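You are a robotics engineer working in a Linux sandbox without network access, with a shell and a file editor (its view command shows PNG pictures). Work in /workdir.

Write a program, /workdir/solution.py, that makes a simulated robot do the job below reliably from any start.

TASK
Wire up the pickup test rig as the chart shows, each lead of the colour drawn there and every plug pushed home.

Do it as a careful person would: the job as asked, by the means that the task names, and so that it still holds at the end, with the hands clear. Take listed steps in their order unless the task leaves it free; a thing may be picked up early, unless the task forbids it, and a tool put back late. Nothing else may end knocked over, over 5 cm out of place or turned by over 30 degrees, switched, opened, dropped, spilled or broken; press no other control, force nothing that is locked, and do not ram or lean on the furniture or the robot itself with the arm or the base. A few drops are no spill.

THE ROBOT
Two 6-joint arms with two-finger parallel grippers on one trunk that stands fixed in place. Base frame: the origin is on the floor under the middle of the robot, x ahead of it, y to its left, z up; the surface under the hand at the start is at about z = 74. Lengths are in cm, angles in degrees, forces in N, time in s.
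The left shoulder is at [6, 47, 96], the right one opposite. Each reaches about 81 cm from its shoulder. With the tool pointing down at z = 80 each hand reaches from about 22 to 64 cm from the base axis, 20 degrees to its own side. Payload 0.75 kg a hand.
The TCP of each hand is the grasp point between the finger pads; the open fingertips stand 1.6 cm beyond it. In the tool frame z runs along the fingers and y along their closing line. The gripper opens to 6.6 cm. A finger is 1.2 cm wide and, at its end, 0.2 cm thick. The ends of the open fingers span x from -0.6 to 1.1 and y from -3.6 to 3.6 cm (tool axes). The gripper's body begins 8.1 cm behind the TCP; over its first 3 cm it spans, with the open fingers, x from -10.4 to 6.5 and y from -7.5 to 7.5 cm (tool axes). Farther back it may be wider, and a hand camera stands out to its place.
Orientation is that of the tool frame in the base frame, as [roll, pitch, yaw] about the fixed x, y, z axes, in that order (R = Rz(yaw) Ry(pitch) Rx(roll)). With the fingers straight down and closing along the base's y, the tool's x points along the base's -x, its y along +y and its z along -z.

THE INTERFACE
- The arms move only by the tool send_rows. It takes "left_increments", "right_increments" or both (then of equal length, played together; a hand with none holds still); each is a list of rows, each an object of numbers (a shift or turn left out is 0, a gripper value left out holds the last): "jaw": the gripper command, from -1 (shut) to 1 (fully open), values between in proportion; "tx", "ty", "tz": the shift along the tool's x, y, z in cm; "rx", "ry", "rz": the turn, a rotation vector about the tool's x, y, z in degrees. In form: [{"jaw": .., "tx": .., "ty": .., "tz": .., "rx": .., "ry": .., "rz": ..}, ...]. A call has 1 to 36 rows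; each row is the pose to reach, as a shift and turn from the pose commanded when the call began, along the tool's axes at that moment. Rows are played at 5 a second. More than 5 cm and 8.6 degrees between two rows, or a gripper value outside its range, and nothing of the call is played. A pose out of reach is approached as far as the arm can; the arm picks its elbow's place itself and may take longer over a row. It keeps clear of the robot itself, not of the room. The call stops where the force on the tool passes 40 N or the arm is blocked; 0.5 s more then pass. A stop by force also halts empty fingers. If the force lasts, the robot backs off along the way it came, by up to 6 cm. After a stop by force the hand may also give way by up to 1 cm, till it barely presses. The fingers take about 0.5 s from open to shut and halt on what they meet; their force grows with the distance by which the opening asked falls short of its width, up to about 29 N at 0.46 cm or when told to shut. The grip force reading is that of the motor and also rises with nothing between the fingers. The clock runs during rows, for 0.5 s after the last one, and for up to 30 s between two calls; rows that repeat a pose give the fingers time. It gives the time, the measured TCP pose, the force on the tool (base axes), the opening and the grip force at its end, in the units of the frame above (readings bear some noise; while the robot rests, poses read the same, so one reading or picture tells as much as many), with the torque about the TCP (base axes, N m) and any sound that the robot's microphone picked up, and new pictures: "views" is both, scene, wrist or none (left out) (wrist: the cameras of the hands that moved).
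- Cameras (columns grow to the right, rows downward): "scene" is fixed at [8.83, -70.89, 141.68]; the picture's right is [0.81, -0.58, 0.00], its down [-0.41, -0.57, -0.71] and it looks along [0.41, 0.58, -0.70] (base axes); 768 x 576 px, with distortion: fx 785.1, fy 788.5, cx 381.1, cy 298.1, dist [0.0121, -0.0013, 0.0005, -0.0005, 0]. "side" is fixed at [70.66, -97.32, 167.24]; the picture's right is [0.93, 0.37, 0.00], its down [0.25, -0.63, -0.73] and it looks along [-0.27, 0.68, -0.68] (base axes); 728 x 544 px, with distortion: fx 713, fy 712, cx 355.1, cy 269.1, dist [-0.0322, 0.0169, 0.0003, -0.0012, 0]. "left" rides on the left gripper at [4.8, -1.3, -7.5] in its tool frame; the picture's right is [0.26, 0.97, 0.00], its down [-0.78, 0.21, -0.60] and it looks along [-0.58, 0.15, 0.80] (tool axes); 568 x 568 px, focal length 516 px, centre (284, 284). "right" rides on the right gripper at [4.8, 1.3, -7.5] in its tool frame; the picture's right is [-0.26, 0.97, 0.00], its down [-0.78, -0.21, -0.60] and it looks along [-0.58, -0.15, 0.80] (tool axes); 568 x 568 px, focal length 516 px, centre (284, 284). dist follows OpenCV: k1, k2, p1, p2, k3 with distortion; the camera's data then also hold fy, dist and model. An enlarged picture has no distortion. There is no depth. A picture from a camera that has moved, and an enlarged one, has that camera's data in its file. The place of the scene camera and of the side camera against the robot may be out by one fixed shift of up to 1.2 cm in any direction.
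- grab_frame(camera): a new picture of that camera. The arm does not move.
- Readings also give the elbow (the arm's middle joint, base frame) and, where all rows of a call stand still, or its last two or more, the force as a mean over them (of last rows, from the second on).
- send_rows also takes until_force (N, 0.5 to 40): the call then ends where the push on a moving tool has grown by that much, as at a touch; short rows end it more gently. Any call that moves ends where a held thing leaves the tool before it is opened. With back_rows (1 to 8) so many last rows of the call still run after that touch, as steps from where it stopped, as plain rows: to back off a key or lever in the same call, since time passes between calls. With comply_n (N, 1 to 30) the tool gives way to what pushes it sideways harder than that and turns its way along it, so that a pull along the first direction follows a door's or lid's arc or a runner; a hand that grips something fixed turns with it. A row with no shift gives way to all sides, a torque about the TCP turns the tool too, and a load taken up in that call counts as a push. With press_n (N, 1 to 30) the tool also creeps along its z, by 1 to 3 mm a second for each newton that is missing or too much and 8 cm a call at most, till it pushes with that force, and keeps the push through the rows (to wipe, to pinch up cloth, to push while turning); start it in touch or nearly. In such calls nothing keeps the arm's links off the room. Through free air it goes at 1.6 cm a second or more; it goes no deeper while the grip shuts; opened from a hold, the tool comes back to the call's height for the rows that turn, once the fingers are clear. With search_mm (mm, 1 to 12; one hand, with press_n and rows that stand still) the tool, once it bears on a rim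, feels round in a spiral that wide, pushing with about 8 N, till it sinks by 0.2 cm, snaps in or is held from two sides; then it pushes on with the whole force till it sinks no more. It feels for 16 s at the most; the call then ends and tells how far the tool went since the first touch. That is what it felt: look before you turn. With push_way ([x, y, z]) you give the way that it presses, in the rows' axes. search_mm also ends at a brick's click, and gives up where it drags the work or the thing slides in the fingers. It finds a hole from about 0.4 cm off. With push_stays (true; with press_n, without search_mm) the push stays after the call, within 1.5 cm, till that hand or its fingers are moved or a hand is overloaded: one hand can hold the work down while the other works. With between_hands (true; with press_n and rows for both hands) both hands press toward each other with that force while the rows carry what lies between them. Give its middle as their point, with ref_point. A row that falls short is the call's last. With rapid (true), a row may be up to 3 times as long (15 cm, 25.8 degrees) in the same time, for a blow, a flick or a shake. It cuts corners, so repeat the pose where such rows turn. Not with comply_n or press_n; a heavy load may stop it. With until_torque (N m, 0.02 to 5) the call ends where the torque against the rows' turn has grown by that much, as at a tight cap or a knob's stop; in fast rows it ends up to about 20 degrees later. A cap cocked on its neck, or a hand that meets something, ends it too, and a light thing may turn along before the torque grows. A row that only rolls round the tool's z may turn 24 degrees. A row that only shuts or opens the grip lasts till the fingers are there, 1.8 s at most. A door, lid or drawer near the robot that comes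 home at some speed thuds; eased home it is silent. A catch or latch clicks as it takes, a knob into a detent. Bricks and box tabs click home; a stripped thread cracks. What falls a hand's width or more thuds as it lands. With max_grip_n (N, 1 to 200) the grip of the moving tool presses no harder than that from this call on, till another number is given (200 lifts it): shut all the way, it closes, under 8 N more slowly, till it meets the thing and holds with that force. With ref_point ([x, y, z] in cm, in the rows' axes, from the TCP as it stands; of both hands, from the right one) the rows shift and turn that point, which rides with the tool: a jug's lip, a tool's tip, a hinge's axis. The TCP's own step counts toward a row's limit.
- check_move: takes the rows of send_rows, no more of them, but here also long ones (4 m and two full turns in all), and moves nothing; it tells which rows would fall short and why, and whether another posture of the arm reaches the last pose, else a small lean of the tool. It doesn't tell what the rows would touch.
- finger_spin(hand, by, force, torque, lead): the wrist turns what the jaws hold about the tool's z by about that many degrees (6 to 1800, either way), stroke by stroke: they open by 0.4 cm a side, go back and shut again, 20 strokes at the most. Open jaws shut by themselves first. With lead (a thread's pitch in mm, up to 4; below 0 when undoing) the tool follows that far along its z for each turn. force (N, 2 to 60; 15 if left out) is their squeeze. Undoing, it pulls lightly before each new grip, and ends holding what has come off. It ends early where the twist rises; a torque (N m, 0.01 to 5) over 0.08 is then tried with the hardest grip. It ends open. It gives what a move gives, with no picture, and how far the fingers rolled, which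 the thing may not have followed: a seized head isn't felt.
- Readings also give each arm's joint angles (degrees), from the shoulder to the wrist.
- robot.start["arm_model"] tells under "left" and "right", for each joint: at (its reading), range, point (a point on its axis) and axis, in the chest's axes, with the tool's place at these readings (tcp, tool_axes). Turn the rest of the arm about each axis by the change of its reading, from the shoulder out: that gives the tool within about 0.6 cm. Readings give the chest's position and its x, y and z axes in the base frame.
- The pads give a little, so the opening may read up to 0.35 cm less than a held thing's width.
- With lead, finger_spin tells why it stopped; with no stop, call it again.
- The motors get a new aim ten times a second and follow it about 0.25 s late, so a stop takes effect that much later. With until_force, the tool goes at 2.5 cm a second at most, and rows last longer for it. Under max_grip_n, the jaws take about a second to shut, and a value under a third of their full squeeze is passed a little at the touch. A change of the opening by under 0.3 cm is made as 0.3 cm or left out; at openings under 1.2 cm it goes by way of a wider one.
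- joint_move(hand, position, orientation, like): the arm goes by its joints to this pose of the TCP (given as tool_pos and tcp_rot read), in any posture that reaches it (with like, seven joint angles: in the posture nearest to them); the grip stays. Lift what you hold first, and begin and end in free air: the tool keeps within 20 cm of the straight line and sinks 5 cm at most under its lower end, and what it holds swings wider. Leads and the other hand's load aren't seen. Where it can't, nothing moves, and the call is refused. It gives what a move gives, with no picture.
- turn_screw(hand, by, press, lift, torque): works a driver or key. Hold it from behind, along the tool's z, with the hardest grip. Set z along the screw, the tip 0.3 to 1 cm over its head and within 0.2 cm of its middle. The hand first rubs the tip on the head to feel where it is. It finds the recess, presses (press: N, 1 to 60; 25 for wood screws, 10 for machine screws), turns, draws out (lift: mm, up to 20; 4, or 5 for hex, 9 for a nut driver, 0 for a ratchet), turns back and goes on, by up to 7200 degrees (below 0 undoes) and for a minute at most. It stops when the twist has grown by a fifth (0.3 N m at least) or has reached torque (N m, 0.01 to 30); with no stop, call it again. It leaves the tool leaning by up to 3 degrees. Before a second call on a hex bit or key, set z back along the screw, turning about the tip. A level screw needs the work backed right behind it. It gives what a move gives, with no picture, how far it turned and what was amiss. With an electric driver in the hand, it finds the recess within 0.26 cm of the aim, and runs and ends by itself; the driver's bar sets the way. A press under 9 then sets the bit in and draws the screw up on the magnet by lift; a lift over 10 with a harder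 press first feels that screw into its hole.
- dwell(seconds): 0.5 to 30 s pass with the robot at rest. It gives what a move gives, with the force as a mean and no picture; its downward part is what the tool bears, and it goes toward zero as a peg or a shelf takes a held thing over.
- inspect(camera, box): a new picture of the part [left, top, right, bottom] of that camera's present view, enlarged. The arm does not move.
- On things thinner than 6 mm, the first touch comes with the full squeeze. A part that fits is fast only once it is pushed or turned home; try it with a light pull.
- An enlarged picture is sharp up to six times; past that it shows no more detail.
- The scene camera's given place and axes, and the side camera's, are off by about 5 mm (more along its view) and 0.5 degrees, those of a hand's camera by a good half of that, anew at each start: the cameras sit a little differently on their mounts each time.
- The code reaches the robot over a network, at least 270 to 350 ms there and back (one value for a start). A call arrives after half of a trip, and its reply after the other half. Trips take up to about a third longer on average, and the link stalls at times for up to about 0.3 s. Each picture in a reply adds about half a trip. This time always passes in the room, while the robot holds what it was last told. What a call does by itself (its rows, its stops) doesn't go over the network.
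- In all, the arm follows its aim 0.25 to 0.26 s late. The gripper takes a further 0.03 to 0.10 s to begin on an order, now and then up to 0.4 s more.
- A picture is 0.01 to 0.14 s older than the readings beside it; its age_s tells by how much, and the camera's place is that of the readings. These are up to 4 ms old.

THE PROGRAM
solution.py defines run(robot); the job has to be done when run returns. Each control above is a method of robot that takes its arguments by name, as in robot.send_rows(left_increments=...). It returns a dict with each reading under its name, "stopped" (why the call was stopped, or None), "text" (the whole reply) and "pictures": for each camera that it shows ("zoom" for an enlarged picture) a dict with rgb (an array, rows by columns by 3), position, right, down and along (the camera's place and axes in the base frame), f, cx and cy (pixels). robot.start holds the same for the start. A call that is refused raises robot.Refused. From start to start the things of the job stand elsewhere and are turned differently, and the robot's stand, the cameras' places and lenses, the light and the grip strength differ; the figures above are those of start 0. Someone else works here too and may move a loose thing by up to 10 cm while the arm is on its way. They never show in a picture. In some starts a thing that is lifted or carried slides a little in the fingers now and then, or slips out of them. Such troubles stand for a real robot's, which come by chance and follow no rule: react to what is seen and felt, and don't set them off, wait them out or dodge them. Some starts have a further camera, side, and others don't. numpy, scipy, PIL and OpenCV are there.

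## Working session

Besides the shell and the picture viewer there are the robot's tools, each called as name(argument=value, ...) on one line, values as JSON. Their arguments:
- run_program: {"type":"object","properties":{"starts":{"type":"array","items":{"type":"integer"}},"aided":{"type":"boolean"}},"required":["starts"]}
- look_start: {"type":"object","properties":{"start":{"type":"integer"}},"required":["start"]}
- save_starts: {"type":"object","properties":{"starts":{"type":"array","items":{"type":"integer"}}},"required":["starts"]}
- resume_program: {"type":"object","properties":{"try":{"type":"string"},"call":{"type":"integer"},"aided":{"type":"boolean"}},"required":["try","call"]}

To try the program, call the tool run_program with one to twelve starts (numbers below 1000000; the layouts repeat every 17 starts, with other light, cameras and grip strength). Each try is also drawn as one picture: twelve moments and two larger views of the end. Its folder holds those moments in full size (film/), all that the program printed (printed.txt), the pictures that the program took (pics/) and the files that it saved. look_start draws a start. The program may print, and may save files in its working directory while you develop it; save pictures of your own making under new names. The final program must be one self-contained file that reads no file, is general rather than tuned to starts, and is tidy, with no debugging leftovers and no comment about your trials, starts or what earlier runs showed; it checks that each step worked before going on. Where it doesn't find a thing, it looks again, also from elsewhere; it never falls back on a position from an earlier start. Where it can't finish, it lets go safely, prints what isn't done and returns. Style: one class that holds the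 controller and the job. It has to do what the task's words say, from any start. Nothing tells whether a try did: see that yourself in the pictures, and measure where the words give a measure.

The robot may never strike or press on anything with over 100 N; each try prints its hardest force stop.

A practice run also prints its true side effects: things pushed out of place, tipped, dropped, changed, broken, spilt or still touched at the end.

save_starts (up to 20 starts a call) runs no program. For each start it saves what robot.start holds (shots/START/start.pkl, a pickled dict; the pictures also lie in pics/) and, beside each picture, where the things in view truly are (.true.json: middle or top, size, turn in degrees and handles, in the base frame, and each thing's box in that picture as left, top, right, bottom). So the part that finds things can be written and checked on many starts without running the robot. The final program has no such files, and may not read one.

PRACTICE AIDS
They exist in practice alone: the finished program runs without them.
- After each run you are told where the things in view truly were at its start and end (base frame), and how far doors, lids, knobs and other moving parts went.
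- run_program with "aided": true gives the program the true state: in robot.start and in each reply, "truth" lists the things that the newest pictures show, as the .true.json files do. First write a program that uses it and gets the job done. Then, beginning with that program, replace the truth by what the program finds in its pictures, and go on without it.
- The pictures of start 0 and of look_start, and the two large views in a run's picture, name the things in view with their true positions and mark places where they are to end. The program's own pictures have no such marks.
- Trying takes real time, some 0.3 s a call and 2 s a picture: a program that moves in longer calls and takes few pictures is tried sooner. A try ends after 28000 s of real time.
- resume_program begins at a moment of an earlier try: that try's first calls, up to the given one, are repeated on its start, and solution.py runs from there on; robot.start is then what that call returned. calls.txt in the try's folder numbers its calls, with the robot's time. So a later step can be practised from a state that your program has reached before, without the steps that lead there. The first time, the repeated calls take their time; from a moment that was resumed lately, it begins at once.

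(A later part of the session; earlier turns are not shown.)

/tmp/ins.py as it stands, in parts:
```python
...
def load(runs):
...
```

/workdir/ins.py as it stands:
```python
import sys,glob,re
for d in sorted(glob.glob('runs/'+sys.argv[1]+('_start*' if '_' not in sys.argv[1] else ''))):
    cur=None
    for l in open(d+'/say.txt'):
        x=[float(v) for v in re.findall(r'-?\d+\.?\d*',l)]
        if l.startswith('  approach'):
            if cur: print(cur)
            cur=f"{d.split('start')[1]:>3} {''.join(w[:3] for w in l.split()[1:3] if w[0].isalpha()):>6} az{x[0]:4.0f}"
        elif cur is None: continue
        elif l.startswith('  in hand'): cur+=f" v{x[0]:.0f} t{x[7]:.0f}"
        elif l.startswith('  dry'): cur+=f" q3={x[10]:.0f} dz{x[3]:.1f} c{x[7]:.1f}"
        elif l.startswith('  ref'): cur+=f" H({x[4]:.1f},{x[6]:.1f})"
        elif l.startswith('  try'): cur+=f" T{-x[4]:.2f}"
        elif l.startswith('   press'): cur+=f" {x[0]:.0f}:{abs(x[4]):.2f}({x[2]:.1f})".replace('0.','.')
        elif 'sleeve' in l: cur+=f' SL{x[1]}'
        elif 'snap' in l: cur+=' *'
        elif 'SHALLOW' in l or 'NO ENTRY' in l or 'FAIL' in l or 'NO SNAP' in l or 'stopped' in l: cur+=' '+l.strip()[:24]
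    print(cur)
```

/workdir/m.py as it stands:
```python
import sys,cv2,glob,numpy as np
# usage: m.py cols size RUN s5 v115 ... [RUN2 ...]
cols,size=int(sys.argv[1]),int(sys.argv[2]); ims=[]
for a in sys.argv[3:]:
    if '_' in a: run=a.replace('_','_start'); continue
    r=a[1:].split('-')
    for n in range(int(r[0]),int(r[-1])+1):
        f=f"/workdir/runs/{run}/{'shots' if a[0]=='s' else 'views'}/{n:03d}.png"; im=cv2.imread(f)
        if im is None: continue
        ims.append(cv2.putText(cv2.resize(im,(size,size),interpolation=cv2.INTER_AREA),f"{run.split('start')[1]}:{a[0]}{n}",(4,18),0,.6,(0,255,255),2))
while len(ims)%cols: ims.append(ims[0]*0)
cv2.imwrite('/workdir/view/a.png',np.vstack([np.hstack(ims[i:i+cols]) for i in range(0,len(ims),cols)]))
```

```bash
cd /workdir/src; cat b_vision.py
```

```text
# ---------------------------------------------------------------- pictures

def make_view(picture):
    U, _, V = np.linalg.svd(np.array([picture['right'], picture['down'], picture['along']]).T)
    view = SimpleNamespace(rgb=picture['rgb'], T=pose(U @ V, picture['position']),
                           f=np.array([picture['f'], picture.get('fy', picture['f'])], float),
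                           c=np.array([picture['cx'], picture['cy']], float) - .5)
    if 'dist' in picture:
        K = np.array([[view.f[0], 0, view.c[0]], [0, view.f[1], view.c[1]], [0, 0, 1]])
        view.rgb = cv2.undistort(view.rgb, K, np.array(picture['dist'], float))
    return view


def project(view, points, T=None):
    T = view.T if T is None else T
    d = (np.asarray(points, float) - T[:3, 3]) @ T[:3, :3]
    return d[..., :2] / np.maximum(d[..., 2:], 1e-3) * view.f + view.c


def ray(view, uv):
    return unit(np.concatenate([(uv - view.c) / view.f, np.ones(uv.shape[:-1] + (1,))], -1) @ view.T[:3, :3].T)


def hit(view, uv, z):
    """Where the rays through these pixels meet the height z."""
    d = ray(view, uv)
    return view.T[:3, 3] + d * (z - view.T[2, 3]) / d[..., 2:]


def scale(view, points):
    """Pixels for a cm at about the distance of these points."""
    return view.f[0] / np.median(length(points - view.T[:3, 3]))


def sample(image, uv):
    """The image's values at a table of pixels; zero outside it."""
    parts = np.array_split(uv.astype(np.float32), len(uv) // 30000 + 1)
    return np.dstack([np.concatenate([cv2.remap(np.ascontiguousarray(image[..., k:k + 4]), p, None, cv2.INTER_LINEAR)
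                                      for p in parts]) for k in range(0, image.shape[2], 4)])


def top_view(view, centre, half, z, res):
    """The picture laid out flat at height z, res pixels to a cm; where it is valid; and each pixel's place."""
    spans = [c - h + np.arange(int(2 * h * res) + 1) / res for c, h in zip(centre, half)]
    places = np.stack(np.meshgrid(*spans, [z], indexing='ij'), -1)[:, :, 0]
    uv = project(view, places).astype(np.float32)
    valid = ((uv > 0) & (uv < np.array(view.rgb.shape[1::-1]) - 1)).all(-1)
    flat = cv2.remap(view.rgb, uv, None, cv2.INTER_LINEAR, borderMode=cv2.BORDER_REPLICATE)
    return flat.astype(np.float32), valid, places


def ring_mean(image, inner, outer, res):
    n = int(outer * res + 1)
    r = np.hypot(*np.mgrid[-n:n + 1, -n:n + 1])
    kernel = np.clip(outer * res - r + .5, 0, 1) * (np.clip(r - inner * res + .5, 0, 1) if inner else 1)
    return cv2.filter2D(image.astype(np.float32), -1, kernel / kernel.sum())


def rough_rig(view):
    """The rig's middle, from the green, purple and orange boxes in its front row."""
    flat, valid, places = top_view(view, (45, 0), (35, 35), TOP, 4)
    r, g, b = np.moveaxis(cv2.GaussianBlur(flat, (0, 0), 1) + 4, 2, 0)
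    boxes = {11: (g > 1.2 * r) & (g > 1.1 * b), 0: (b > 1.35 * g) & (r > 1.08 * g), -11: (r > 1.45 * g) & (g > 1.7 * b)}
    score = sum(np.roll(cv2.blur((mask & valid).astype(np.float32), (33, 25)), -4 * y, 1) for y, mask in boxes.items())
    return places.reshape(-1, 3)[cv2.GaussianBlur(score, (0, 0), 3).argmax(), :2] + [10.8, 0]


def empty_sockets(view, rig, res=16):
    """Dark holes in bright rings on top of the rig: column, row and clearness of each."""
    flat, valid, places = top_view(view, rig, (19, 22), TOP, res)
    grey = flat.min(2)
    ring, hole = ring_mean(grey, .38, .6, res), ring_mean(grey, 0, .2, res)
    uneven = np.sqrt(np.maximum(ring_mean(grey * grey, .38, .6, res) - ring * ring, 0))
    tint = ring_mean(flat.max(2) - grey, .38, .6, res)
    score = (ring - hole) / (uneven + .06 * ring + .15 * tint + 2) * (ring_mean(valid, .38, .6, res) > .99)
    r, found = int(.42 * res), []
    disc = np.hypot(*np.mgrid[-r:r + 1, -r:r + 1]) <= r
    for i, j in np.argwhere(((score == maximum_filter(score, res)) & (score > 1.6))[r:-r, r:-r]) + r:
        patch, depth = np.s_[i - r:i + r + 1, j - r:j + r + 1], ring[i, j] - hole[i, j]
        weight = np.clip(ring[i, j] - .25 * depth - grey[patch], 0, .5 * depth) * disc
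        found.append([*project(view, np.tensordot(weight, places[patch]) / weight.sum()), score[i, j]])
    return np.reshape(found, (-1, 3))


def match_sockets(view, sockets, spots, most_turn, slack=1.0):
    """Pairs sockets with spots by turning the camera; gives the indices of both."""
    distance = length(sockets - view.T[:3, 3])
    wanted, seen = unit(sockets - view.T[:3, 3]), ray(view, spots[:, :2])
    pairs = np.argwhere(wanted @ seen.T > np.cos(np.radians(most_turn)))
    best, match = 0, np.zeros((2, 0), int)
    for k, (i, j) in enumerate(pairs):
        for m, n in pairs[:k]:
            if i == m or j == n or abs(length(wanted[i] - wanted[m]) / length(seen[j] - seen[n]) - 1) > .1:
                continue
            U, _, V = np.linalg.svd(wanted[[i, m]].T @ seen[[j, n]])
            R = U @ np.diag([1, 1, np.linalg.det(U @ V)]) @ V
            angle = np.degrees(np.arccos(np.clip((np.trace(R) - 1) / 2, -1, 1)))
            miss = length(wanted[:, None] - seen @ R.T) * distance[:, None]
            good = np.nonzero(miss.min(1) < slack)[0]
            nearest = miss.argmin(1)[good]
            score = (1 - .4 * miss[good, nearest] / slack) @ np.minimum(spots[nearest, 2], 4) - .1 * angle
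            if angle < most_turn and score > best:
                best, match = score, (good, nearest)
    return match


def hole_pixel(view, socket, spread=.5, res=40):
    """Where the socket's hole is seen at close range; where it is expected, if it is hidden."""
    flat, valid, places = top_view(view, socket, (2, 2), socket[2], res)
    grey = cv2.GaussianBlur(np.log(flat.min(2) + 4), (0, 0), 2.5)
    ring = [np.roll(grey, np.round(19 * heading(a)[:2]).astype(int), (0, 1)) for a in range(0, 360, 30)]
    off = length(project(view, places) - project(view, socket)) / scale(view, socket)
    rough = (np.sort(ring, 0)[2:8].mean(0) - ring_mean(grey, 0, .19, res)) * valid * np.exp(-.5 * (off / spread) ** 2)
    near = length(places - places.reshape(-1, 3)[rough.argmax()]) < .25
    fine = (ring_mean(grey, .36, .56, res) - ring_mean(grey, 0, .2, res)) * valid * near
    return project(view, places.reshape(-1, 3)[fine.argmax()] if fine.max() > .5 else socket)


def log_colour(view, blur):
    return np.log(cv2.GaussianBlur(view.rgb.astype(np.float32), (0, 0), blur) + 4)


def wood_colour(views):
    """The table's log colour, against which a camera's colours are judged."""
    L = np.log(np.reshape([view.rgb for view in views], (-1, 3)) + 4.)
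    red, blue = L[:, 0] - L[:, 1], L[:, 2] - L[:, 1]
    wood = (red > .02) & (red < .35) & (blue < -.12) & (blue > -.75) & (L[:, 1] > np.log(85))
    return np.median(L[wood], 0) if wood.sum() > 50 else np.log([175., 150, 105])


def ramp(x, start, end):
    return np.clip((x - start) / (end - start), 0, 1)


def paint(L, colour):
    """How much log colours, less that of the wood, look like a lead's colour, from 0 to 1."""
    light, red, blue = L[..., 1], L[..., 0] - L[..., 1], L[..., 2] - L[..., 1]
    if colour == 'red':
        return ramp(red, .25, .6) * ramp(blue, -.45, -.18)
    if colour == 'yellow':
        return ramp(blue, -.2, -.5) * ramp(abs(red), .36, .24)
    if colour == 'green':
        return ramp(red, -.3, -.6) * ramp(blue, .55, .3)
    if colour == 'blue':
        return ramp(blue, .47, .66) * ramp(red, -.24, -.42)
    neutral = ramp(abs(red + .15), .4, .25) * ramp(blue, .85, .65)
    return ramp(light, -.2, -.5) * neutral * np.maximum(ramp(blue, .12, .25), ramp(light, -1, -1.4))


def layers(view, colour, blur, gloss=0, past_fingers=True):
    """For each pixel: three log colours, its paint with highlights up to gloss wide filled in, and whether it
    shows the room rather than a finger."""
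    L = log_colour(view, blur) - view.wood
    shown = np.ones(L.shape[:2], np.uint8)
    if past_fingers:
        for finger in np.split(moved(view.tool, finger_points(view.width)), 2):
            cv2.fillConvexPoly(shown, cv2.convexHull(project(view, finger).astype(np.int32)), 0)
    painted = cv2.morphologyEx((paint(L, colour) * shown).astype(np.float32), cv2.MORPH_CLOSE,
                               cv2.getStructuringElement(cv2.MORPH_ELLIPSE, (int(gloss) | 1,) * 2))
    return np.dstack([L, painted, shown]).astype(np.float32)


def fingertip_shift(views):
    """Where the open fingertips are seen, from where the camera's place would put them (tool axes)."""
    view, image = views[0], np.median([log_colour(view, .8) for view in views], 0)
    T, points, outward = inverse(view.tool) @ view.T, [], []
    for side in (-1, 1):
        corners = np.array([(-.2, 0, 1.6), (.8, 0, 1.6), (.8, .12, 1.6), (1, .85, .6)]) + ACROSS * view.width / 2
        corners[:, 1] *= side
        uv = project(view, corners, T)
        for i in (0, 2):
            normal = unit((uv[i + 1] - uv[i])[::-1] * [1, -1])
            points += list(between(corners[i:i + 2], np.linspace(.08, .92, 8), (0, 1)))
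            outward += [normal * np.sign(normal @ (uv[i] - uv.mean(0)))] * 8
    shift = np.zeros(3)
    for half, step, band in (((.7, .5, .9), .06, 4), ((.22,) * 3, .03, 1.3), ((.075,) * 3, .01, 1.3)):
        shifts = grid(shift, half, step)
        uv, out = project(view, shifts[:, None] + points, T), band * np.array(outward)
        edge = (sample(image, uv + out) - sample(image, uv - out)).mean(2).clip(0)
        shift = shifts[np.log((edge / (edge + .5)).reshape(len(shifts), 4, -1).mean(2) + .05).mean(1).argmax()]
    return shift


# ---------------------------------------------------------------- plugs and cords
# A plug's pose is the middle of its body and its axis, which points toward the pin.

INSIDE = np.array([*product((-1, -.35, .35, 1), (-.4, 0, .4)), (-1.6, 0), (-2, 0), (-2.5, 0)]).T
FLAT = np.eye(3)[:2]
FLAT_AXES = np.array([heading(a) for a in range(0, 360, 15)])


def directions(spacing):
    """Unit vectors all round, about this many degrees apart."""
    return np.array([lean(azimuth, tilt)[:, 2] for tilt in np.arange(spacing / 2, 180, spacing) for azimuth
                     in np.linspace(0, 360, int(360 / spacing * np.sin(np.radians(tilt))), endpoint=False)])


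ALL_AXES, DIRECTIONS = np.array([axis for axis in directions(20) if slant_of(axis) < 140]), directions(7)


def outline(colour, close):
    """Points on a plug's outline, as columns: along, across, the radius of the rim that the point lies on,
    the way out (along, across), and the part of the outline that it belongs to."""
    pin, r, rows = PIN[colour], .275 if colour == 'red' else .175, []
    end = BODY + pin
    for s in (-1, 1):
        rows += [(BODY + pin * f, s * r, 0, 0, s, 4) for f in (.35, .55, .75)]
        if close:
            rows += [(a, s * .62, 0, 0, s, 0) for a in np.linspace(-1.1, 1.1, 6)]
            rows += [(BODY + .04, s * b, .6, 1, 0, 1) for b in (.06, .24, .34)]
            rows += [(-BODY, s * b, .64, -1, 0, 2) for b in (.44, .5)]
            rows += [(a, s * b, 0, 0, s, 3) for a, b in ((-1.6, .36), (-1.9, .325), (-2.2, .29))]
            rows += [(end, s * r * .2, r * .5, 1, 0, 5), (end - .08, s * r * .7, 0, .45, s * .9, 5)]
        else:
            rows += [(a, s * .63, 0, 0, s, s > 0) for a in np.linspace(-1.1, 1.1, 6)]
            rows += [(BODY, s * b, .66, 1, 0, 2) for b in (.36, .48)] + [(-BODY, s * .48, .66, -1, 0, 3)]
            rows += [(a, s * b, 0, 0, s, 3) for a, b in ((-1.7, .34), (-2.1, .29))]
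            rows += [(end, s * r * .3, r * .6, 1, 0, 4)]
    return np.array(rows).T


def plug_pixels(view, T, middles, axes, shape, band):
    """For plugs at these poses: the pixels just inside the outline, those just outside it, and some on the body."""
    along, across, rim, out_along, out_across, _ = shape
    eye = T[:3, 3] - middles
    side = unit(np.cross(axes, eye))
    frame = np.stack([axes, side, np.cross(side, axes)], 1)
    facing = np.sign((eye * axes).sum(1)[:, None] - along)
    bulge = -out_along * facing * np.sqrt(np.maximum(rim ** 2 - across ** 2, 0))

    def pixels(*place):
        return project(view, middles[:, None] + np.stack(np.broadcast_arrays(*place), -1) @ frame, T)

    return (pixels(along - band * out_along, across - band * out_across, bulge),
            pixels(along + band * out_along, across + band * out_across, bulge), pixels(*INSIDE, 0))


def likeness(views, images, colour, middles, axes, band):
    """How well plugs at these poses fit the pictures, from 0 to 1."""
    shape = outline(colour, False)
    parts = np.eye(5)[shape[5].astype(int)]
    fill = fill_count = edge = edge_count = 0
    for view, image in zip(views, images):
        inner, outer, body = (sample(image, uv) for uv in plug_pixels(view, view.T, middles, axes, shape, band))
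        fill, fill_count = fill + (body[..., 3] * body[..., 4]).sum(1), fill_count + body[..., 4].sum(1)
        shown, step = inner[..., 4] * outer[..., 4], length((inner - outer)[..., :3])
        edge, edge_count = edge + (shown * step / (step + .3)) @ parts, edge_count + shown @ parts
    return fill / (fill_count + 1) * np.exp(np.log((edge + .1) / (edge_count + .5)).mean(1))


def polish(score, middle, axis, moves, size, halvings):
    """Pattern search for the best pose; a move is a shift and a change of the axis."""
    steps = np.array(list(product((0, -1, 1), repeat=len(moves)))) @ moves
    for _ in range(40):
        middles, axes = middle + size * steps[:, :3], unit(axis + size * steps[:, 3:])
        scores = score(middles, axes)
        best = scores.argmax()
        middle, axis = middles[best], axes[best]
        if best == 0:
            size, halvings = size / 2, halvings - 1
            if not halvings:
                break
    return SimpleNamespace(middle=middle, axis=axis, score=scores[best])


def find_plugs(views, colour, points, axes, least, shifts=np.eye(3)):
    """The plugs of a colour near these points and axes, best first. The first axis is always tried. A plug may leave
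    its point by these shifts only; one that can't rise lies flat."""
    scales = [scale(view, points) for view in views]
    images = [layers(view, colour, max(.05 * s, .7), .8 * s) for view, s in zip(views, scales)]
    looks = np.array([sample(cv2.GaussianBlur(image[..., 3:], (0, 0), .2 * s), project(view, points)[:, None])[:, 0]
                      for view, image, s in zip(views, images, scales)])
    shown = looks[..., 1] > .9
    points = points[((looks[..., 0] * shown).sum(0) > .6 * shown.sum(0)) & (shown.sum(0) > (len(shifts) == 3))]
    if not len(points):
        return []
    scores = np.array([likeness(views, images, colour, points, np.tile(axis, (len(points), 1)), .22) for axis in axes])

    def refined(point, axis):
        turns = square_to(axis) if np.any(shifts @ UP) else np.cross(UP, axis)[None]
        moves = np.block([[shifts, 0 * shifts], [0 * turns, .6 * turns]])
        return polish(partial(likeness, views, images, colour, band=.1), point, axis, moves, .12, 4)

    found = []
    for _ in range(8):
        if scores.max() < .7 * least:
            break
        near = length(points - points[scores.max(0).argmax()]) < .8
        starts = {0, *np.argsort(-scores[:, near].max(1))[:3]}
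        plug = max((refined(points[(scores[k] * near).argmax()], axes[k]) for k in starts), key=lambda fit: fit.score)
        scores[:, near | (length(points - plug.middle) < 1.1)] = 0
        found.append(plug)
    found.sort(key=lambda plug: -plug.score)
    return [plug for k, plug in enumerate(found)
            if plug.score > least and all(length(plug.middle - better.middle) > .9 for better in found[:k])]


def held_plug(views, colour, guess):
    """The pose, in the tool frame, of the plug between the fingers. Only edges that stay put in all views count."""
    view, shape = views[0], outline(colour, True)
    T, askew = inverse(view.tool) @ view.T, np.cross(ACROSS, guess.axis)
    images = [layers(other, colour, 1.1, 35, False)[..., :4] for other in views]
    part = shape[5].astype(int)
    parts, band = np.eye(6)[part] / np.bincount(part), np.array([.08, .05, .14, .07, .04, .045])[part]
    along_pin = (BODY + PIN[colour] - np.arange(.07, .6, .075))[:, None]

    def score(middles, axes):
        inner, outer, body = plug_pixels(view, T, middles, axes, shape, band)
        pin = project(view, middles[:, None] + along_pin * axes[:, None], T)
        steps = [length((sample(i, inner) - sample(i, outer))[..., :3]) for i in images]
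        step = np.exp(np.log(np.add(steps, .03)).mean(0))
        fill = np.mean([sample(i, body)[..., 3].mean(1) for i in images], 0)
        broken = np.mean([length(np.diff(sample(i, pin)[..., :3], axis=1)).max(1) for i in images], 0)
        odd = .5 * np.minimum(broken, .6) + .02 * np.log1p((axes @ askew / .07) ** 2) + .02 * (axes[:, 1] / .03) ** 2
        return np.sqrt(fill) * np.exp(np.log((step / (step + .4)) @ parts).mean(1) - odd)

    middles = guess.middle + grid((0, 0, 0), (1.21, .21, 0), .06) @ [guess.axis, ACROSS, askew]
    axes = [turn(ACROSS * angle) @ guess.axis for angle in range(-30, 31, 3)]
    scores = np.array([score(middles, np.tile(axis, (len(middles), 1))) for axis in axes])
    fits = []
    for k in np.argsort(-scores.max(1))[:3]:
        shifts, turns = np.array([axes[k], ACROSS]), np.array([np.cross(ACROSS, axes[k]) * .8, ACROSS * .3])
        moves = np.block([[shifts, 0 * shifts], [0 * turns, turns]])
        fits.append(polish(score, middles[scores[k].argmax()], axes[k], moves, .03, 3))
    return max(fits, key=lambda fit: fit.score)


def plug_shift(before, after, plug):
    """By how many pixels the rear end of a held plug has moved up or down between two views."""
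    place = tuple(project(before, moved(before.tool, plug.middle - plug.axis * BODY)))
    template, window = (cv2.getRectSubPix(log_colour(view, 1), size, place)
                        for view, size in ((before, (44, 28)), (after, (64, 88))))
    return abs(cv2.matchTemplate(window, template, cv2.TM_CCOEFF_NORMED).max(1).argmax() - 30)


def cord_likeness(view, image, lines, halves):
    """How clearly a cord runs along each line of points, with its edges within one of these distances."""
    side = unit(np.cross(lines[:, -1:] - lines[:, :1], lines - view.T[:3, 3]))
    middle = sample(image, project(view, lines))
    step = np.max([np.min([length((sample(image, project(view, lines + side * half * way)) - middle)[..., :3])
                           for way in (-1, 1)], 0) for half in halves], 0)
    return (middle[..., 3] * step / (step + .3)).mean(1)


def follow_cord(views, colour, plug, stride=1.3):
    """Points on the cord, a stride apart, from the sleeve of a hanging plug on."""
    images = [layers(view, colour, .8, 5) for view in views]
    paths, scores = plug.middle - plug.axis * np.array([[[2.6 - stride], [2.6]]]), np.zeros(1)
    for _ in range(5):
        straight = unit(paths[:, -1] - paths[:, -2]) @ DIRECTIONS.T
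        old, new = np.nonzero(straight > .6)
        lines = paths[old, -1:] + DIRECTIONS[new, None] * np.linspace(.25, 1, 4)[:, None] * stride
        fit = np.prod([cord_likeness(view, image, lines, [.33]) + .2 for view, image in zip(views, images)], 0)
        scores = scores[old] + np.log(fit) + 1.5 * straight[old, new] + .3 * DIRECTIONS[new, 2]
        best = np.argsort(-scores)[:40]
        paths, scores = np.concatenate([paths[old[best]], lines[best, -1:]], 1), scores[best]
    return paths[0, 1:]


def cord_in_fingers(view, colour):
    """How clearly a cord or a plug's sleeve of this colour runs out of the shut fingers on the camera's side."""
    lines = [[(x, y + slope * (x - .6), z + .35 * x) for x in np.linspace(1.4, 2.8, 10)]
             for y, z, slope in product(np.arange(-.3, .31, .1), (-.5, .3, 1.1), np.arange(-.6, .61, .05))]
    return cord_likeness(view, layers(view, colour, 1.5, 0, False), moved(view.tool, lines), (.36, .55, .85)).max()
```

```bash
cd /workdir; cat /tmp/mv2.py | head -60; python3 /tmp/mv2.py 2>&1 | tail -40
```

```text
import pickle,numpy as np,collections
S=[s for s in pickle.load(open('/tmp/mv.pkl','rb')) if s['kind']!='table' and abs(s['pre'][0])<4]
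for red in(0,1):
  for lo,hi in((1,1.095),(1.095,1.115),(1.115,1.135),(1.135,1.155),(1.155,1.175),(1.175,1.195),(1.195,1.215),(1.215,2)):
    s=[x for x in S if lo<=x['w']<hi and (x['col']=='red')==red]
    if not s: continue
    P=[sum(e[0]=='P' for e in x['ev']) for x in s]
    sl=[-[e for e in x['ev'] if e[0]=='P'][-1][1][2] for x in s if x['out']=='snap']
    print('red' if red else '   ',lo,hi,len(s),'bad',sum(x['out']!='snap' for x in s),'refdy',np.bincount([min(abs(x['ref'][0]),4) for x in s],minlength=5),'shift',np.bincount([min(max(x['shifts'] or [0]),6) for x in s],minlength=7),'tries %.2f'%np.mean([sum(e[0]=='t' for e in x['ev']) for x in s]),'pushes %.1f max %d'%(np.mean(P),max(P)))
s=[x for x in pickle.load(open('/tmp/mv.pkl','rb')) if x['kind']=='table']; P=[sum(e[0]=='P' for e in x['ev']) for x in s]; print('table',np.mean(P),max(P))
    1 1.095 37 bad 2 refdy [27  6  2  1  1] shift [20 11  2  1  0  1  2] tries 1.30 pushes 2.8 max 8
    1.095 1.115 64 bad 3 refdy [45 11  7  0  1] shift [31 21  8  1  1  1  1] tries 1.20 pushes 3.2 max 13
    1.115 1.135 48 bad 5 refdy [33  7  4  2  2] shift [20 16  6  3  0  0  3] tries 1.12 pushes 2.9 max 11
    1.135 1.155 56 bad 5 refdy [33 11  4  2  6] shift [28 14  5  1  1  1  6] tries 1.14 pushes 2.5 max 5
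    1.155 1.175 23 bad 0 refdy [19  4  0  0  0] shift [12  6  5  0  0  0  0] tries 1.04 pushes 2.3 max 3
    1.175 1.195 17 bad 1 refdy [11  4  0  1  1] shift [8 5 1 1 1 1 0] tries 1.12 pushes 3.2 max 10
    1.195 1.215 10 bad 1 refdy [9 1 0 0 0] shift [6 2 1 0 0 0 1] tries 1.10 pushes 2.8 max 4
    1.215 2 9 bad 0 refdy [4 4 0 1 0] shift [3 5 0 0 0 1 0] tries 1.00 pushes 3.2 max 6
red 1 1.095 3 bad 0 refdy [2 0 0 0 1] shift [1 0 0 0 1 0 1] tries 1.67 pushes 2.7 max 3
red 1.095 1.115 4 bad 1 refdy [0 1 0 3 0] shift [0 0 0 2 1 1 0] tries 1.00 pushes 4.2 max 11
red 1.115 1.135 7 bad 3 refdy [3 2 1 1 0] shift [2 1 1 0 0 1 2] tries 1.71 pushes 1.7 max 4
red 1.135 1.155 5 bad 1 refdy [2 1 0 1 1] shift [0 1 1 2 0 0 1] tries 1.00 pushes 2.0 max 3
red 1.155 1.175 6 bad 0 refdy [3 2 0 0 1] shift [3 0 0 0 1 1 1] tries 1.00 pushes 2.3 max 4
red 1.175 1.195 2 bad 0 refdy [2 0 0 0 0] shift [1 1 0 0 0 0 0] tries 1.50 pushes 3.0 max 3
red 1.195 1.215 3 bad 0 refdy [2 0 0 0 1] shift [1 0 0 1 0 0 1] tries 1.00 pushes 1.3 max 2
red 1.215 2 12 bad 0 refdy [5 3 4 0 0] shift [1 1 6 2 1 1 0] tries 1.25 pushes 1.9 max 3
table 2.8044871794871793 11
```

```bash
cd /workdir; cat /tmp/f2.py | head -40; cat /tmp/ins.py | head -50; cat summ.py
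```

```text
import sys; sys.path.insert(0,'/tmp'); from ins import *
S=[s for s in load(sys.argv[1:]) if s['ev'] and s['kind']=='second']
np.set_printoptions(precision=2,suppress=True)
for s in S:
    t=np.radians(s['tilt']); ax=np.array([np.sin(t),np.cos(t)]); fw=np.array([-np.cos(t),np.sin(t)])
    s['m']=s['mid'][[0,2]]-s['h'][0]*fw+s['h'][2]*ax; s['bad']=s['out']!='snap'; s['d']=(s['m']-[.2,1.13])@fw; s['a']=(s['m']-[.2,1.13])@ax
def tab(name,f,edges):
    v=np.array([f(s) for s in S]); b=np.array([s['bad'] for s in S])
    print(name,' | '.join(f'{lo}..{hi}: {b[(v>=lo)&(v<hi)].sum()}/{((v>=lo)&(v<hi)).sum()}' for lo,hi in zip(edges,edges[1:])))
tab('w',lambda s:s['w'],[0,1.07,1.095,1.115,1.135,1.16,1.19,2])
tab('dtilt',lambda s:s['tilt']-s['tilt0'],[-20,-3.5,-2,-1,0,1,2,20])
tab('depth',lambda s:s['d'],[-2,-.6,-.4,-.25,-.1,.05,2])
tab('axial',lambda s:s['a'],[-2,-.3,-.15,0,.15,.3,2])
tab('referr',lambda s:s['err'][0],[-2,-.1,0,.1,.2,.3,2])
tab('score',lambda s:s['score'],[0,.55,.6,.65,.7,2])
g=collections.Counter((s['sock'],s['bad']) for s in S); print({k:(g[k,True],g[k,False]) for k,_ in g})
for s in S:
    if s['bad']: print(s['run'],s['sock'],s['n'],'w',s['w'],'dt %.1f d %.2f a %.2f'%(s['tilt']-s['tilt0'],s['d'],s['a']),' '.join(k+('%.2f,%.2f,%.2f'%tuple(v)).replace('0.','.') for k,v in s['ev'][:5]),s['shifts'],s['out'])
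import re,glob,pickle,numpy as np,sys,collections
def vec(s): return np.array(s.split(),float)
def load(runs):
  S=[]
  for d in sorted(sum((glob.glob(f'runs/{r}_start*') for r in runs),[])):
    for part in open(d+'/say.txt').read().split('\n==')[1:]:
        if 'SABOTAGE' in part: continue
        col=re.search('yellow|blue|green|black|red',part).group(0); worker=re.search(r"worker='(\w+)",part).group(1)
        cur=None; kind='table'; w=None; bad=False; nplug=0
        for l in part.split('\n'):
            if l.startswith(' step'): st=l
            if l.startswith('  take'): kind='second' if 'None cord' in st else 'end'; w=float(l.split()[2])
            if l.startswith('  approach'): sock=' '.join(l.split()[1:-2]); az=float(l.split()[-2]); k,kind=kind,'table'; first=True; ww,w=w,None
            if l.startswith('  in hand'):
                m=re.search(r'hand (\d+) \[([^]]*)\] was \[([^]]*)\] tilt ([\d.]+) ([\d.]+) ([\d.]+)',l); ih=dict(nv=int(m[1]),mid=vec(m[2]),was=vec(m[3]),tilt=float(m[4]),tilt0=float(m[5]),score=float(m[6]))
            if l.startswith('  ref'):
                m=re.search(r'ref (\d+) stroke err \[([^]]*)\] hole \[([^]]*)\] seen \[([^]]*)\]',l)
                cur=dict(ih,run=d[5:].replace('start',''),col=col,sock=sock,az=az,kind=k,w=ww,clean=not bad,n=int(m[1]),err=vec(m[2]),h=vec(m[3]),seen=vec(m[4]),ev=[],shifts=[],out=None,hand='left' if az<0 else 'right'); S.append(cur)
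            elif cur and cur['out'] is None:
                if l.startswith('  try'): cur['ev'].append(('t',vec(re.search(r'got \[([^]]*)\]',l)[1])))
                elif l.startswith('   press'): cur['ev'].append(('p' if l.startswith('   press 5.0') else 'P',vec(re.search(r'\[([^]]*)\]',l)[1])))
                elif l.startswith('   shift'): cur['shifts'].append(int(l.split()[1]))
                elif 'snap' in l and 'TEXT' in l: cur['out']='snap'
                elif 'SHALLOW' in l: cur['out']='SHALLOW'
                elif 'NO ENTRY' in l: cur['out']='NOENTRY'
                elif l.startswith('  corner'): cur['out']='nosnap'
                elif l.startswith('FAIL'): cur['out']='FAIL'
            if re.search('FAIL|SHALLOW|NO ENTRY',l): bad=True
  return [s for s in S if s['clean']]
if __name__=='__main__':
  S=load(sys.argv[1:]); np.set_printoptions(precision=2,suppress=True)
  for kind in('table','end','second'):
    for hand in('left','right'):
      s=[x for x in S if x['kind']==kind and x['hand']==hand and x['ev']]
      if not s: continue
      t1=np.array([x['ev'][0][1] for x in s])
      print(kind,hand,len(s),dict(collections.Counter(x['out'] for x in s)),'tries',np.bincount([sum(e[0]=='t' for e in x['ev']) for x in s])[1:],'z1 hist',np.histogram(-t1[:,2],[-1,.07,.15,.22,.3,.4,.5,2])[0])
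      print('    mid',np.mean([x['mid'] for x in s],0),np.std([x['mid'] for x in s],0),'tilt %.1f %.1f'%(np.mean([x['tilt']-x['tilt0'] for x in s]),np.std([x['tilt']-x['tilt0'] for x in s])),'h',np.mean([x['h'] for x in s],0),np.std([x['h'] for x in s],0),'t1',t1.mean(0),t1.std(0),'shift',np.bincount([min(max(x['shifts']),9) for x in s if x['shifts']]))
import sys,glob,re
for d in sorted(glob.glob('/workdir/runs/'+sys.argv[1]+('_start*' if '_' not in sys.argv[1] else '')),key=lambda d:int(d.split('start')[1])):
    out=d.split('start')[1]+':'
    for l in open(d+'/say.txt'):
        if l.startswith('=='): out+=' |'+re.search('yellow|blue|green|black|red',l).group(0)[:3]
        elif l.startswith('SABOTAGE'): out+=' SAB'+l.split()[1]
        elif l.startswith('FAIL') and 'on purpose' not in l: out+=' ['+re.sub(r'^the ','',l[5:].split(' call')[0])[:34]+' @'+re.search(r'call (\d+) \[',l).group(1)+']'
        elif 'sleeve' in l: out+=' sl'
        elif 'NO ENTRY' in l or 'SHALLOW' in l: out+=' '+l.strip()
        elif l.startswith('  pinch') and float(re.search(r'kink ([\d.]+)',l).group(1))>0: out+=' k'+re.search(r'kink ([\d.]+)',l).group(1)[:3]
        elif l.startswith(('home','check','CAPPED')): out+=' '+l.strip()
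    print(out)
```

```bash
cd /workdir; cat /tmp/cut.py; python3 /tmp/cut.py 2>&1 | tail -40 | cut -c1-230; grep -n "264" runs/041_start42/say.txt | cut -c1-200
```

```text
import glob,pickle,numpy as np,re,sys
for d in sorted(sum((glob.glob(f'runs/{r}_start*') for r in sys.argv[1:]),[])):
    txt=open(d+'/say.txt').read()
    if 'out of reach' not in txt and 'stopped in' not in txt: continue
    log=pickle.load(open(d+'/log.pkl','rb')); L=txt.split('\n'); idx=[i for i,l in enumerate(L) if 'TEXT' in l and ('out of reach' in l or 'stopped in' in l)]; j=0
    for i,(n,k,o) in enumerate(log):
        t=o.get('text','')
        if n=='send_rows' and('out of reach' in t or 'stopped in' in t):
            l=[l for l in t.split('\n') if 'out of reach' in l or 'stopped in' in l][0]; h='left' if 'left hand' in l else 'right'
            prev=[o2 for _,_,o2 in log[:i] if 'time' in o2][-1]
            f=lambda q:np.delete(np.round(q).astype(int),2).tolist()
            print(d[5:].replace('start',''),i,h[0],len(k.get(h+'_increments',[])),re.sub(r'.*?(rows? \d+).*?(short by[^)]*|\d+ N).*',r'\1 \2',l)[:50],f(prev[h+'_joint angles']),f(o[h+'_joint angles']),'|',L[idx[j]-1][:28] if j<len(idx) else ''); j+=1
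223:   TEXT ['stopped in row 15 (left hand): the force on the tool passed its limit at 264 N (the readings are from after th']
224:FAIL stopped in row 15 (left hand): the force on the tool passed its limit at 264 N (the readings are from after the stop); the commanded pose is now the measured one call 385 [0.0, 1.09]
```

```bash
cd /workdir; python3 /tmp/cut.py 041 042 043 044 045 2>&1 | cut -c1-200; sed -n 205,230p runs/041_start42/say.txt | cut -c1-260
```

```text
041_35 219 r 12 row 5 short by 0.9 cm and 3.0 degrees [41, 3, 111, -128, -34, 108] [58, -5, 125, -102, -1, 101] |   hanging [70, 71] [([-5.91,
041_38 572 l 9 row 9 40 N [33, 21, 135, 108, 37, -148] [32, 22, 136, 112, 39, -152] |    press 22.0 tilt 45.49 [-0
041_38 641 r 12 row 5 short by 0.9 cm and 3.0 degrees [41, 3, 111, -126, -35, 110] [58, -5, 125, -102, -1, 105] |   hanging [193, 194] [([-6.3
041_38 724 l 9 row 9 40 N [32, 21, 136, 110, 38, -149] [30, 23, 138, 117, 45, -159] |    press 18.0 tilt 46.76 [-0
041_41 189 r 3 row 1 40 N [21, 66, 48, 39, 46, 109] [21, 65, 48, 40, 46, 109] |   pick view 68 [([0.02, -0.0
041_42 344 r 13 stopped in row 6 (right hand): the held thing left [50, 22, 115, 86, 33, -116] [47, 9, 119, 62, 31, -86] |  step black [] [] plug cord 
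041_42 385 l 15 row 15 264 N [47, -9, 100, 47, 29, -53] [58, 2, 132, 147, 26, -157] |   approach tone in 91.03 49.
041_42 388 r 13 stopped in row 6 (right hand): the held thing left [49, 22, 115, 82, 34, -111] [48, 7, 119, 64, 32, -85] |  step black [] [] plug cord 
041_42 421 r 3 stopped in row 3 (right hand): the held thing left [50, 24, 116, 90, 33, -121] [47, 27, 117, 93, 33, -126] |   carried [-0.49 0.81 0.96] 
041_42 441 l 12 row 7 short by 2.5 cm and 1.0 degrees [46, -8, 98, 46, 31, -52] [63, -10, 121, 8, 0, -15] |   approach tone in 91.03 49.
041_45 643 r 14 row 5 short by 0.7 cm and 3.0 degrees [59, 8, 106, 142, -26, -138] [50, 6, 115, 120, -1, -127] |  step red [] [] plug None ca
042_4 188 l 3 row 1 40 N [25, 26, 119, 96, 40, -132] [25, 25, 119, 96, 40, -133] |   sleeve 3.55 0.2 57
043_21 180 l 12 row 4 short by 0.6 cm and 3.0 degrees [67, 2, 112, 136, -23, -121] [58, -1, 121, 118, -1, -116] |  step green [] [] plug None 
043_38 212 l 12 row 6 short by 2.0 cm and 4.0 degrees [22, -11, 121, 75, 44, -110] [53, -8, 126, 98, 1, -102] |  step green [] [] plug None 
043_38 325 l 11 row 3 short by 0.8 cm and 6.0 degrees [56, 4, 129, 85, -8, -75] [51, 4, 128, 85, 0, -82] |  step black ['tone out'] [] 
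043_45 360 l 9 row 9 40 N [35, 32, 112, -74, -33, 43] [36, 31, 111, -80, -29, 49] |    press 20.0 tilt 54.99 [-0
043_46 477 r 9 row 9 40 N [42, 38, 96, 86, 33, -116] [42, 38, 97, 90, 35, -120] |    press 18.0 tilt 52.85 [-0
043_46 497 l 14 row 5 short by 0.9 cm and 4.0 degrees [56, 8, 103, 152, -23, -144] [49, 7, 112, 130, -1, -132] |  step black [] [] plug None 
043_48 437 l 9 row 9 40 N [44, 25, 125, 106, 37, -139] [46, 24, 124, 102, 32, -135] |    press 20.0 tilt 54.99 [-0
044_47 556 l 23 row 7 short by 1.9 cm and 2.0 degrees [103, -26, 128, 115, -54, -72] [54, -18, 117, 82, -1, -66] |   option -10.5 [34.33 -19.49
044_48 477 r 12 row 5 short by 0.7 cm and 3.0 degrees [72, 1, 113, 129, -32, -112] [58, -3, 123, 103, -1, -104] |  step red [] [] plug None ca
044_58 188 r 3 row 1 40 N [21, 66, 47, 39, 46, 109] [21, 66, 48, 39, 46, 109] |   pick view 72 [([-0.02, -0.
044_58 331 l 15 stopped in row 9 (left hand): the held thing left  [40, 17, 51, 26, 66, -32] [27, -9, 108, 50, 48, -68] |   approach tone out 84.02 50
044_58 429 l 9 stopped in row 4 (left hand): the held thing left  [26, 23, 131, 120, 37, -156] [26, 22, 130, 114, 32, -150] |    press 13.0 tilt 55.71 [-0
044_59 420 l 9 stopped in row 9 (left hand): the held thing left  [73, 36, 99, 110, -24, -88] [73, 37, 100, 102, -24, -80] |   try [0.08 -0. ] got [-0.08
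044_59 425 l 21 row 4 short by 0.8 cm and 0.0 degrees [80, -7, 122, 100, -24, -78] [58, -6, 117, 71, -1, -58] |   shot 6
044_59 426 l 18 row 1 short by 1.9 cm and 1.0 degrees [58, -6, 117, 71, -1, -58] [57, -6, 116, 69, -1, -57] |    TEXT ["left hand out of r
044_61 119 l 4 row 3 short by 0.5 cm and 1.0 degrees [2, 70, 38, 45, 76, 76] [2, 70, 40, 45, 75, 76] |   pick view 51 [([-0.03, 0.,
044_61 549 l 14 row 9 short by 0.5 cm and 2.0 degrees [10, 8, 123, 74, 44, -113] [39, -10, 143, 48, 2, -51] |  step red ['battery'] [] Non
044_68 369 l 11 stopped in row 9 (left hand): the held thing left  [75, 40, 84, 125, -34, -92] [74, 40, 84, 124, -34, -91] |   in hand 132 [0.7 0.13 1.6 
044_68 589 r 11 row 6 short by 0.4 cm and 1.0 degrees [9, -2, 137, 75, 43, -120] [42, -20, 153, 74, 2, -80] |  step black ['selector out']
045_46 111 l 3 row 1 40 N [-2, 65, 50, 48, 61, 70] [-2, 65, 49, 48, 61, 70] |   pick view 46 [([0.01, 0.02
045_47 528 l 13 row 3 short by 0.4 cm and 3.0 degrees [46, -11, 148, 27, -10, -26] [42, -10, 144, 22, -1, -30] |  step red ['battery'] [] Non
045_47 530 r 12 stopped in row 6 (right hand): the arm was blocked [62, 49, 78, 159, 17, 93] [59, 50, 77, 161, 17, 111] |   hanging [187, 188] [([2.64
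045_47 537 r 12 row 7 44 N [59, 50, 77, 162, 17, 111] [57, 50, 77, 164, 17, 124] |  step red ['battery'] [] Non
045_47 540 r 10 row 7 51 N [57, 50, 77, 164, 17, 124] [56, 50, 75, 165, 17, 136] |  step red ['battery'] [] Non
045_47 543 r 9 row 7 54 N [56, 50, 75, 165, 17, 136] [56, 50, 75, 167, 17, 140] |  step red ['battery'] [] Non
045_47 548 r 3 row 3 40 N [56, 50, 75, 166, 16, 141] [57, 45, 89, 166, 18, 144] |    TEXT ['the right wrist le
045_47 562 r 36 row 16 56 N [57, 45, 88, 166, 18, 144] [61, 34, 98, 161, 6, 62] |  step red [] [] plug None ca
045_49 423 r 14 row 7 40 N [54, 21, 106, 128, 19, -139] [51, 16, 109, 106, 22, -116] |  step black [] [] plug cord 
FAIL the cord is caught call 341 [0.0, 1.09]
  shot 5
 step black [] [] plug cord call 343 t 951.0
   TEXT ['stopped in row 6 (right hand): the held thing left the tool; the commanded pose is now the measured one']
 step black [] [] None cord call 347 t 960.2
  hanging [122, 123] []
  hanging [124, 125] []
  hanging [126, 127] []
FAIL no plug hangs there call 359 [0.0, 6.6]
  shot 6
 step black [] [] None cord call 365 t 1009.6
  hanging [130, 131] []
  hanging [132, 133] [([-2.64, -0.68, 4.69], [-0.23, -0.22, -0.95], 0.66)]
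  hanging [134, 135] [([0.03, -0.03, -0.08], [-0.2, -0.16, -0.97], 0.68)]
  take -30 1.22 136
  take 20 1.09 137
 step black [] [] plug cord call 384 t 1070.2
  approach tone in 91.03 49.59
   TEXT ['stopped in row 15 (left hand): the force on the tool passed its limit at 264 N (the readings are from after th']
FAIL stopped in row 15 (left hand): the force on the tool passed its limit at 264 N (the readings are from after the stop); the commanded pose is now the measured one call 385 [0.0, 1.09]
  shot 7
 step black [] [] plug cord call 387 t 1074.6
   TEXT ['stopped in row 6 (right hand): the held thing left the tool; the commanded pose is now the measured one']
 step black [] [] None cord call 391 t 1083.3
  hanging [140, 141] []
  hanging [142, 143] [([-2.22, -0.35, 5.07], [-0.12, -0.02, -0.99], 0.66)]
```

```bash
cd /workdir; sed -n 192,205p runs/041_start42/say.txt | cut -c1-220; python3 - <<'E'
import pickle,numpy as np
log=pickle.load(open('runs/041_start42/log.pkl','rb'))
for i in (340,341,384,385,386):
    n,k,o=log[i]
    if 'time' in o: print(i,n,{a:len(b) for a,b in k.items() if 'incr' in a},*[(h,o[h+'_tool_pos'],o[h+'_contact_force'],o[h+'_elbow']) for h in('left','right')])
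E
python3 m.py 2 600 041_42 s5 s7
```

```text
 step black [] [] None None call 320 t 871.3
  table views [112, 113, 114]
  found [([42.58, -24.28, 74.6 ], [-0.46, 0.89, 0. ], 0.69), ([25.99, -27.06, 74.6 ], [-0.29, 0.96, 0. ], 0.67), ([39.04, -26.11, 74.6 ], [-0.46, 0.89, 0. ], 0.65), ([29.81, -25.89, 74.6 ], [-0.29, 0.96, 0. ], 0.65)]
  option -10.4 [42.58 -24.28 74.6 ] right
  pick view 115 [([0.01, -0.01, 0. ], 0.65)]
  pick view 116 [([0.01, 0.04, 0. ], 0.66)]
  closed 1.1 opening 3.4 at [0.47 0.17 -0.02] tilt 49.07
 step black [] [] plug None call 332 t 915.6
  hanging [117, 118] [([1.56, -4.97, 0.75], [-0.06, -0.17, -0.98], 0.63)]
  pinch [39.53 -6.83 107.01] kink 0.0 azimuth -70 [0.2 1.64 6.26]
 step black [] [] plug cord call 340 t 946.8
  approach tone in 91.03 49.59
  carried [-0.79 1.27 1.39] [[-1.2, 4.7, 9.1], [2.1, -5.6, -4.8]]
FAIL the cord is caught call 341 [0.0, 1.09]
341 send_rows {'right_increments': 14, 'left_increments': 14} ('left', [26.75, 4.94, 96.45], [2.1, -5.6, -4.8], [10.0, 40.29, 125.6]) ('right', [28.67, -3.1, 87.0], [-1.2, 4.7, 9.1], [16.7, -34.2, 121.59])
385 send_rows {'right_increments': 15, 'left_increments': 15} ('left', [27.12, 4.99, 97.65], [1.7, -1.7, -2.3], [9.79, 40.9, 125.7]) ('right', [28.66, -3.94, 86.86], [-0.2, 0.8, -0.2], [16.82, -34.49, 121.68])
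```

View /workdir/view/a.png

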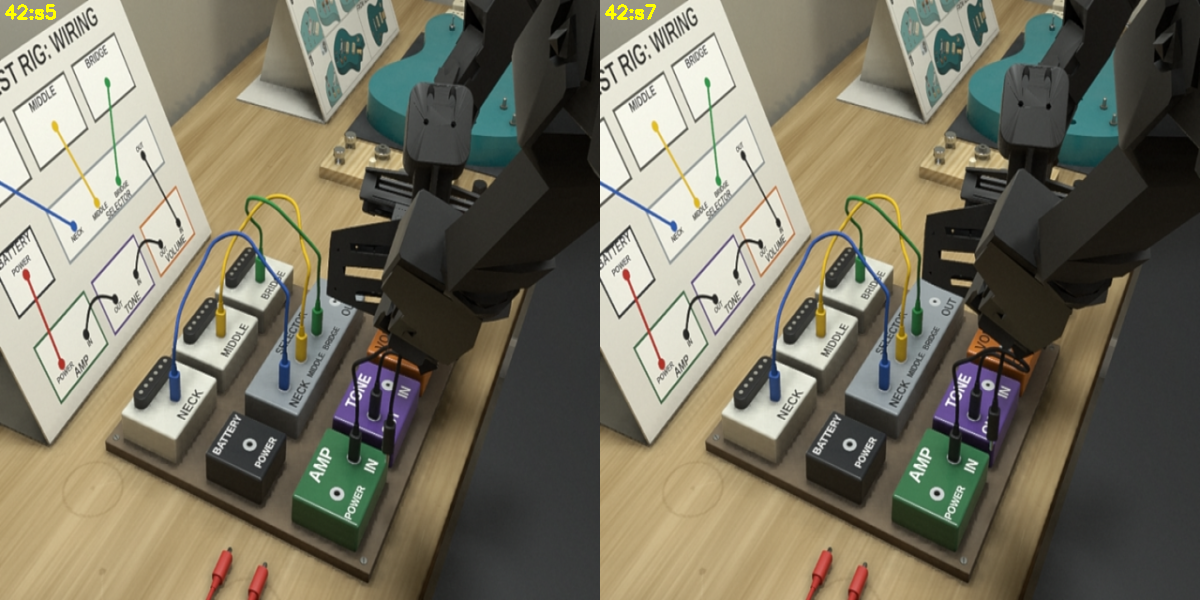

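```bash
cd /workdir; python3 - <<'E'
import pickle,numpy as np
np.set_printoptions(precision=2,suppress=True)
for r,c,h in (('045_start46',111,'left'),('044_start58',188,'right'),('041_start41',189,'right')):
  log=pickle.load(open(f'runs/{r}/log.pkl','rb'))
  for i in range(c-3,c+3):
    n,k,o=log[i]
    if 'time' in o:
        rows=k.get(h+'_increments',[])
        print(r,i,len(rows),rows and np.array([rows[-1][a] for a in('tx','ty','tz','rx','ry','rz')]),o[h+'_tool_pos'],o[h+'_contact_force'],o[h+'_joint angles'])
  print([l for l in log[c][2]['text'].split('\n') if 'stop' in l][0][:300])
E
```

```text
045_start46 108 2 [-0.87 -0.05  1.17 -0.12  0.01  0.  ] [66.98, 35.8, 76.89] [-10.4, -0.2, 2.4] [-1.6, 63.2, 0.0, 51.5, 47.5, 60.8, 68.5]
045_start46 109 2 [-0.62  0.22  0.82 -0.37 -0.02 -0.22] [67.14, 35.79, 76.05] [-10.9, 0.1, 5.8] [-1.5, 64.8, 0.0, 50.1, 47.6, 60.8, 68.6]
045_start46 110 4 [-0.91  0.82  0.74 -1.15 -0.47 -0.99] [67.16, 35.82, 75.98] [-10.1, 0.1, 11.5] [-1.6, 65.0, 0.0, 49.7, 47.6, 61.0, 69.6]
045_start46 111 3 [0. 0. 0. 0. 0. 0.] [67.13, 35.86, 75.97] [0.4, -0.3, -0.7] [-1.7, 65.2, 0.0, 49.4, 47.6, 61.4, 69.7]
045_start46 113 3 [0. 0. 0. 0. 0. 0.] [67.13, 35.9, 75.97] [10.1, 0.6, 1.4] [-1.7, 65.2, 0.0, 49.5, 47.7, 61.3, 69.7]
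stops so far: 1, the hardest at 40 N
044_start58 185 2 [-0.15  0.3  -0.08 -0.23  0.05  0.18] [63.77, -14.96, 76.05] [-6.2, -2.2, 1.4] [21.1, 64.2, 0.0, 49.1, 39.0, 46.2, 109.5]
044_start58 186 2 [-0.72  0.01  0.78  0.25 -0.33  0.27] [63.69, -15.14, 75.13] [-8.7, -3.1, 3.6] [21.0, 65.2, 0.0, 48.9, 39.0, 45.9, 109.5]
044_start58 187 4 [-0.56 -0.18  0.8   0.24 -0.29 -0.9 ] [64.05, -15.13, 75.13] [-14.2, -5.9, 12.0] [20.9, 66.0, 0.0, 47.4, 39.2, 46.3, 109.1]
044_start58 188 3 [0. 0. 0. 0. 0. 0.] [63.95, -14.78, 75.03] [0.3, 0.4, 1.3] [21.2, 66.1, 0.0, 47.5, 39.4, 45.8, 109.0]
044_start58 190 0 [] [63.91, -14.82, 75.03] [-0.8, -0.6, 0.4] [21.2, 66.0, 0.0, 47.5, 39.1, 46.0, 109.1]
stops so far: 1, the hardest at 40 N
041_start41 186 2 [ 0.08 -0.28  0.23  0.24 -0.05 -0.19] [63.97, -15.19, 76.14] [-2.2, -0.4, 2.2] [20.8, 64.3, 0.0, 48.7, 39.1, 46.4, 108.9]
041_start41 187 2 [-0.73 -0.2   0.86  0.46 -0.45  0.25] [63.72, -15.15, 75.13] [-10.0, -4.1, 4.7] [21.0, 65.3, 0.0, 48.5, 39.1, 46.1, 108.9]
041_start41 188 4 [-0.69  0.17  0.63 -0.31 -0.15  0.17] [63.91, -15.15, 75.13] [-16.5, -9.1, 13.7] [20.8, 65.8, 0.0, 47.7, 39.3, 46.5, 109.0]
041_start41 189 3 [0. 0. 0. 0. 0. 0.] [63.86, -15.03, 75.35] [-8.7, -3.3, 2.1] [20.9, 65.3, 0.0, 48.4, 39.8, 46.1, 108.6]
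041_start41 191 0 [] [63.88, -15.06, 75.42] [-7.4, -3.3, 2.1] [20.9, 65.4, 0.0, 48.1, 39.6, 46.3, 108.7]
stops so far: 1, the hardest at 40 N
```

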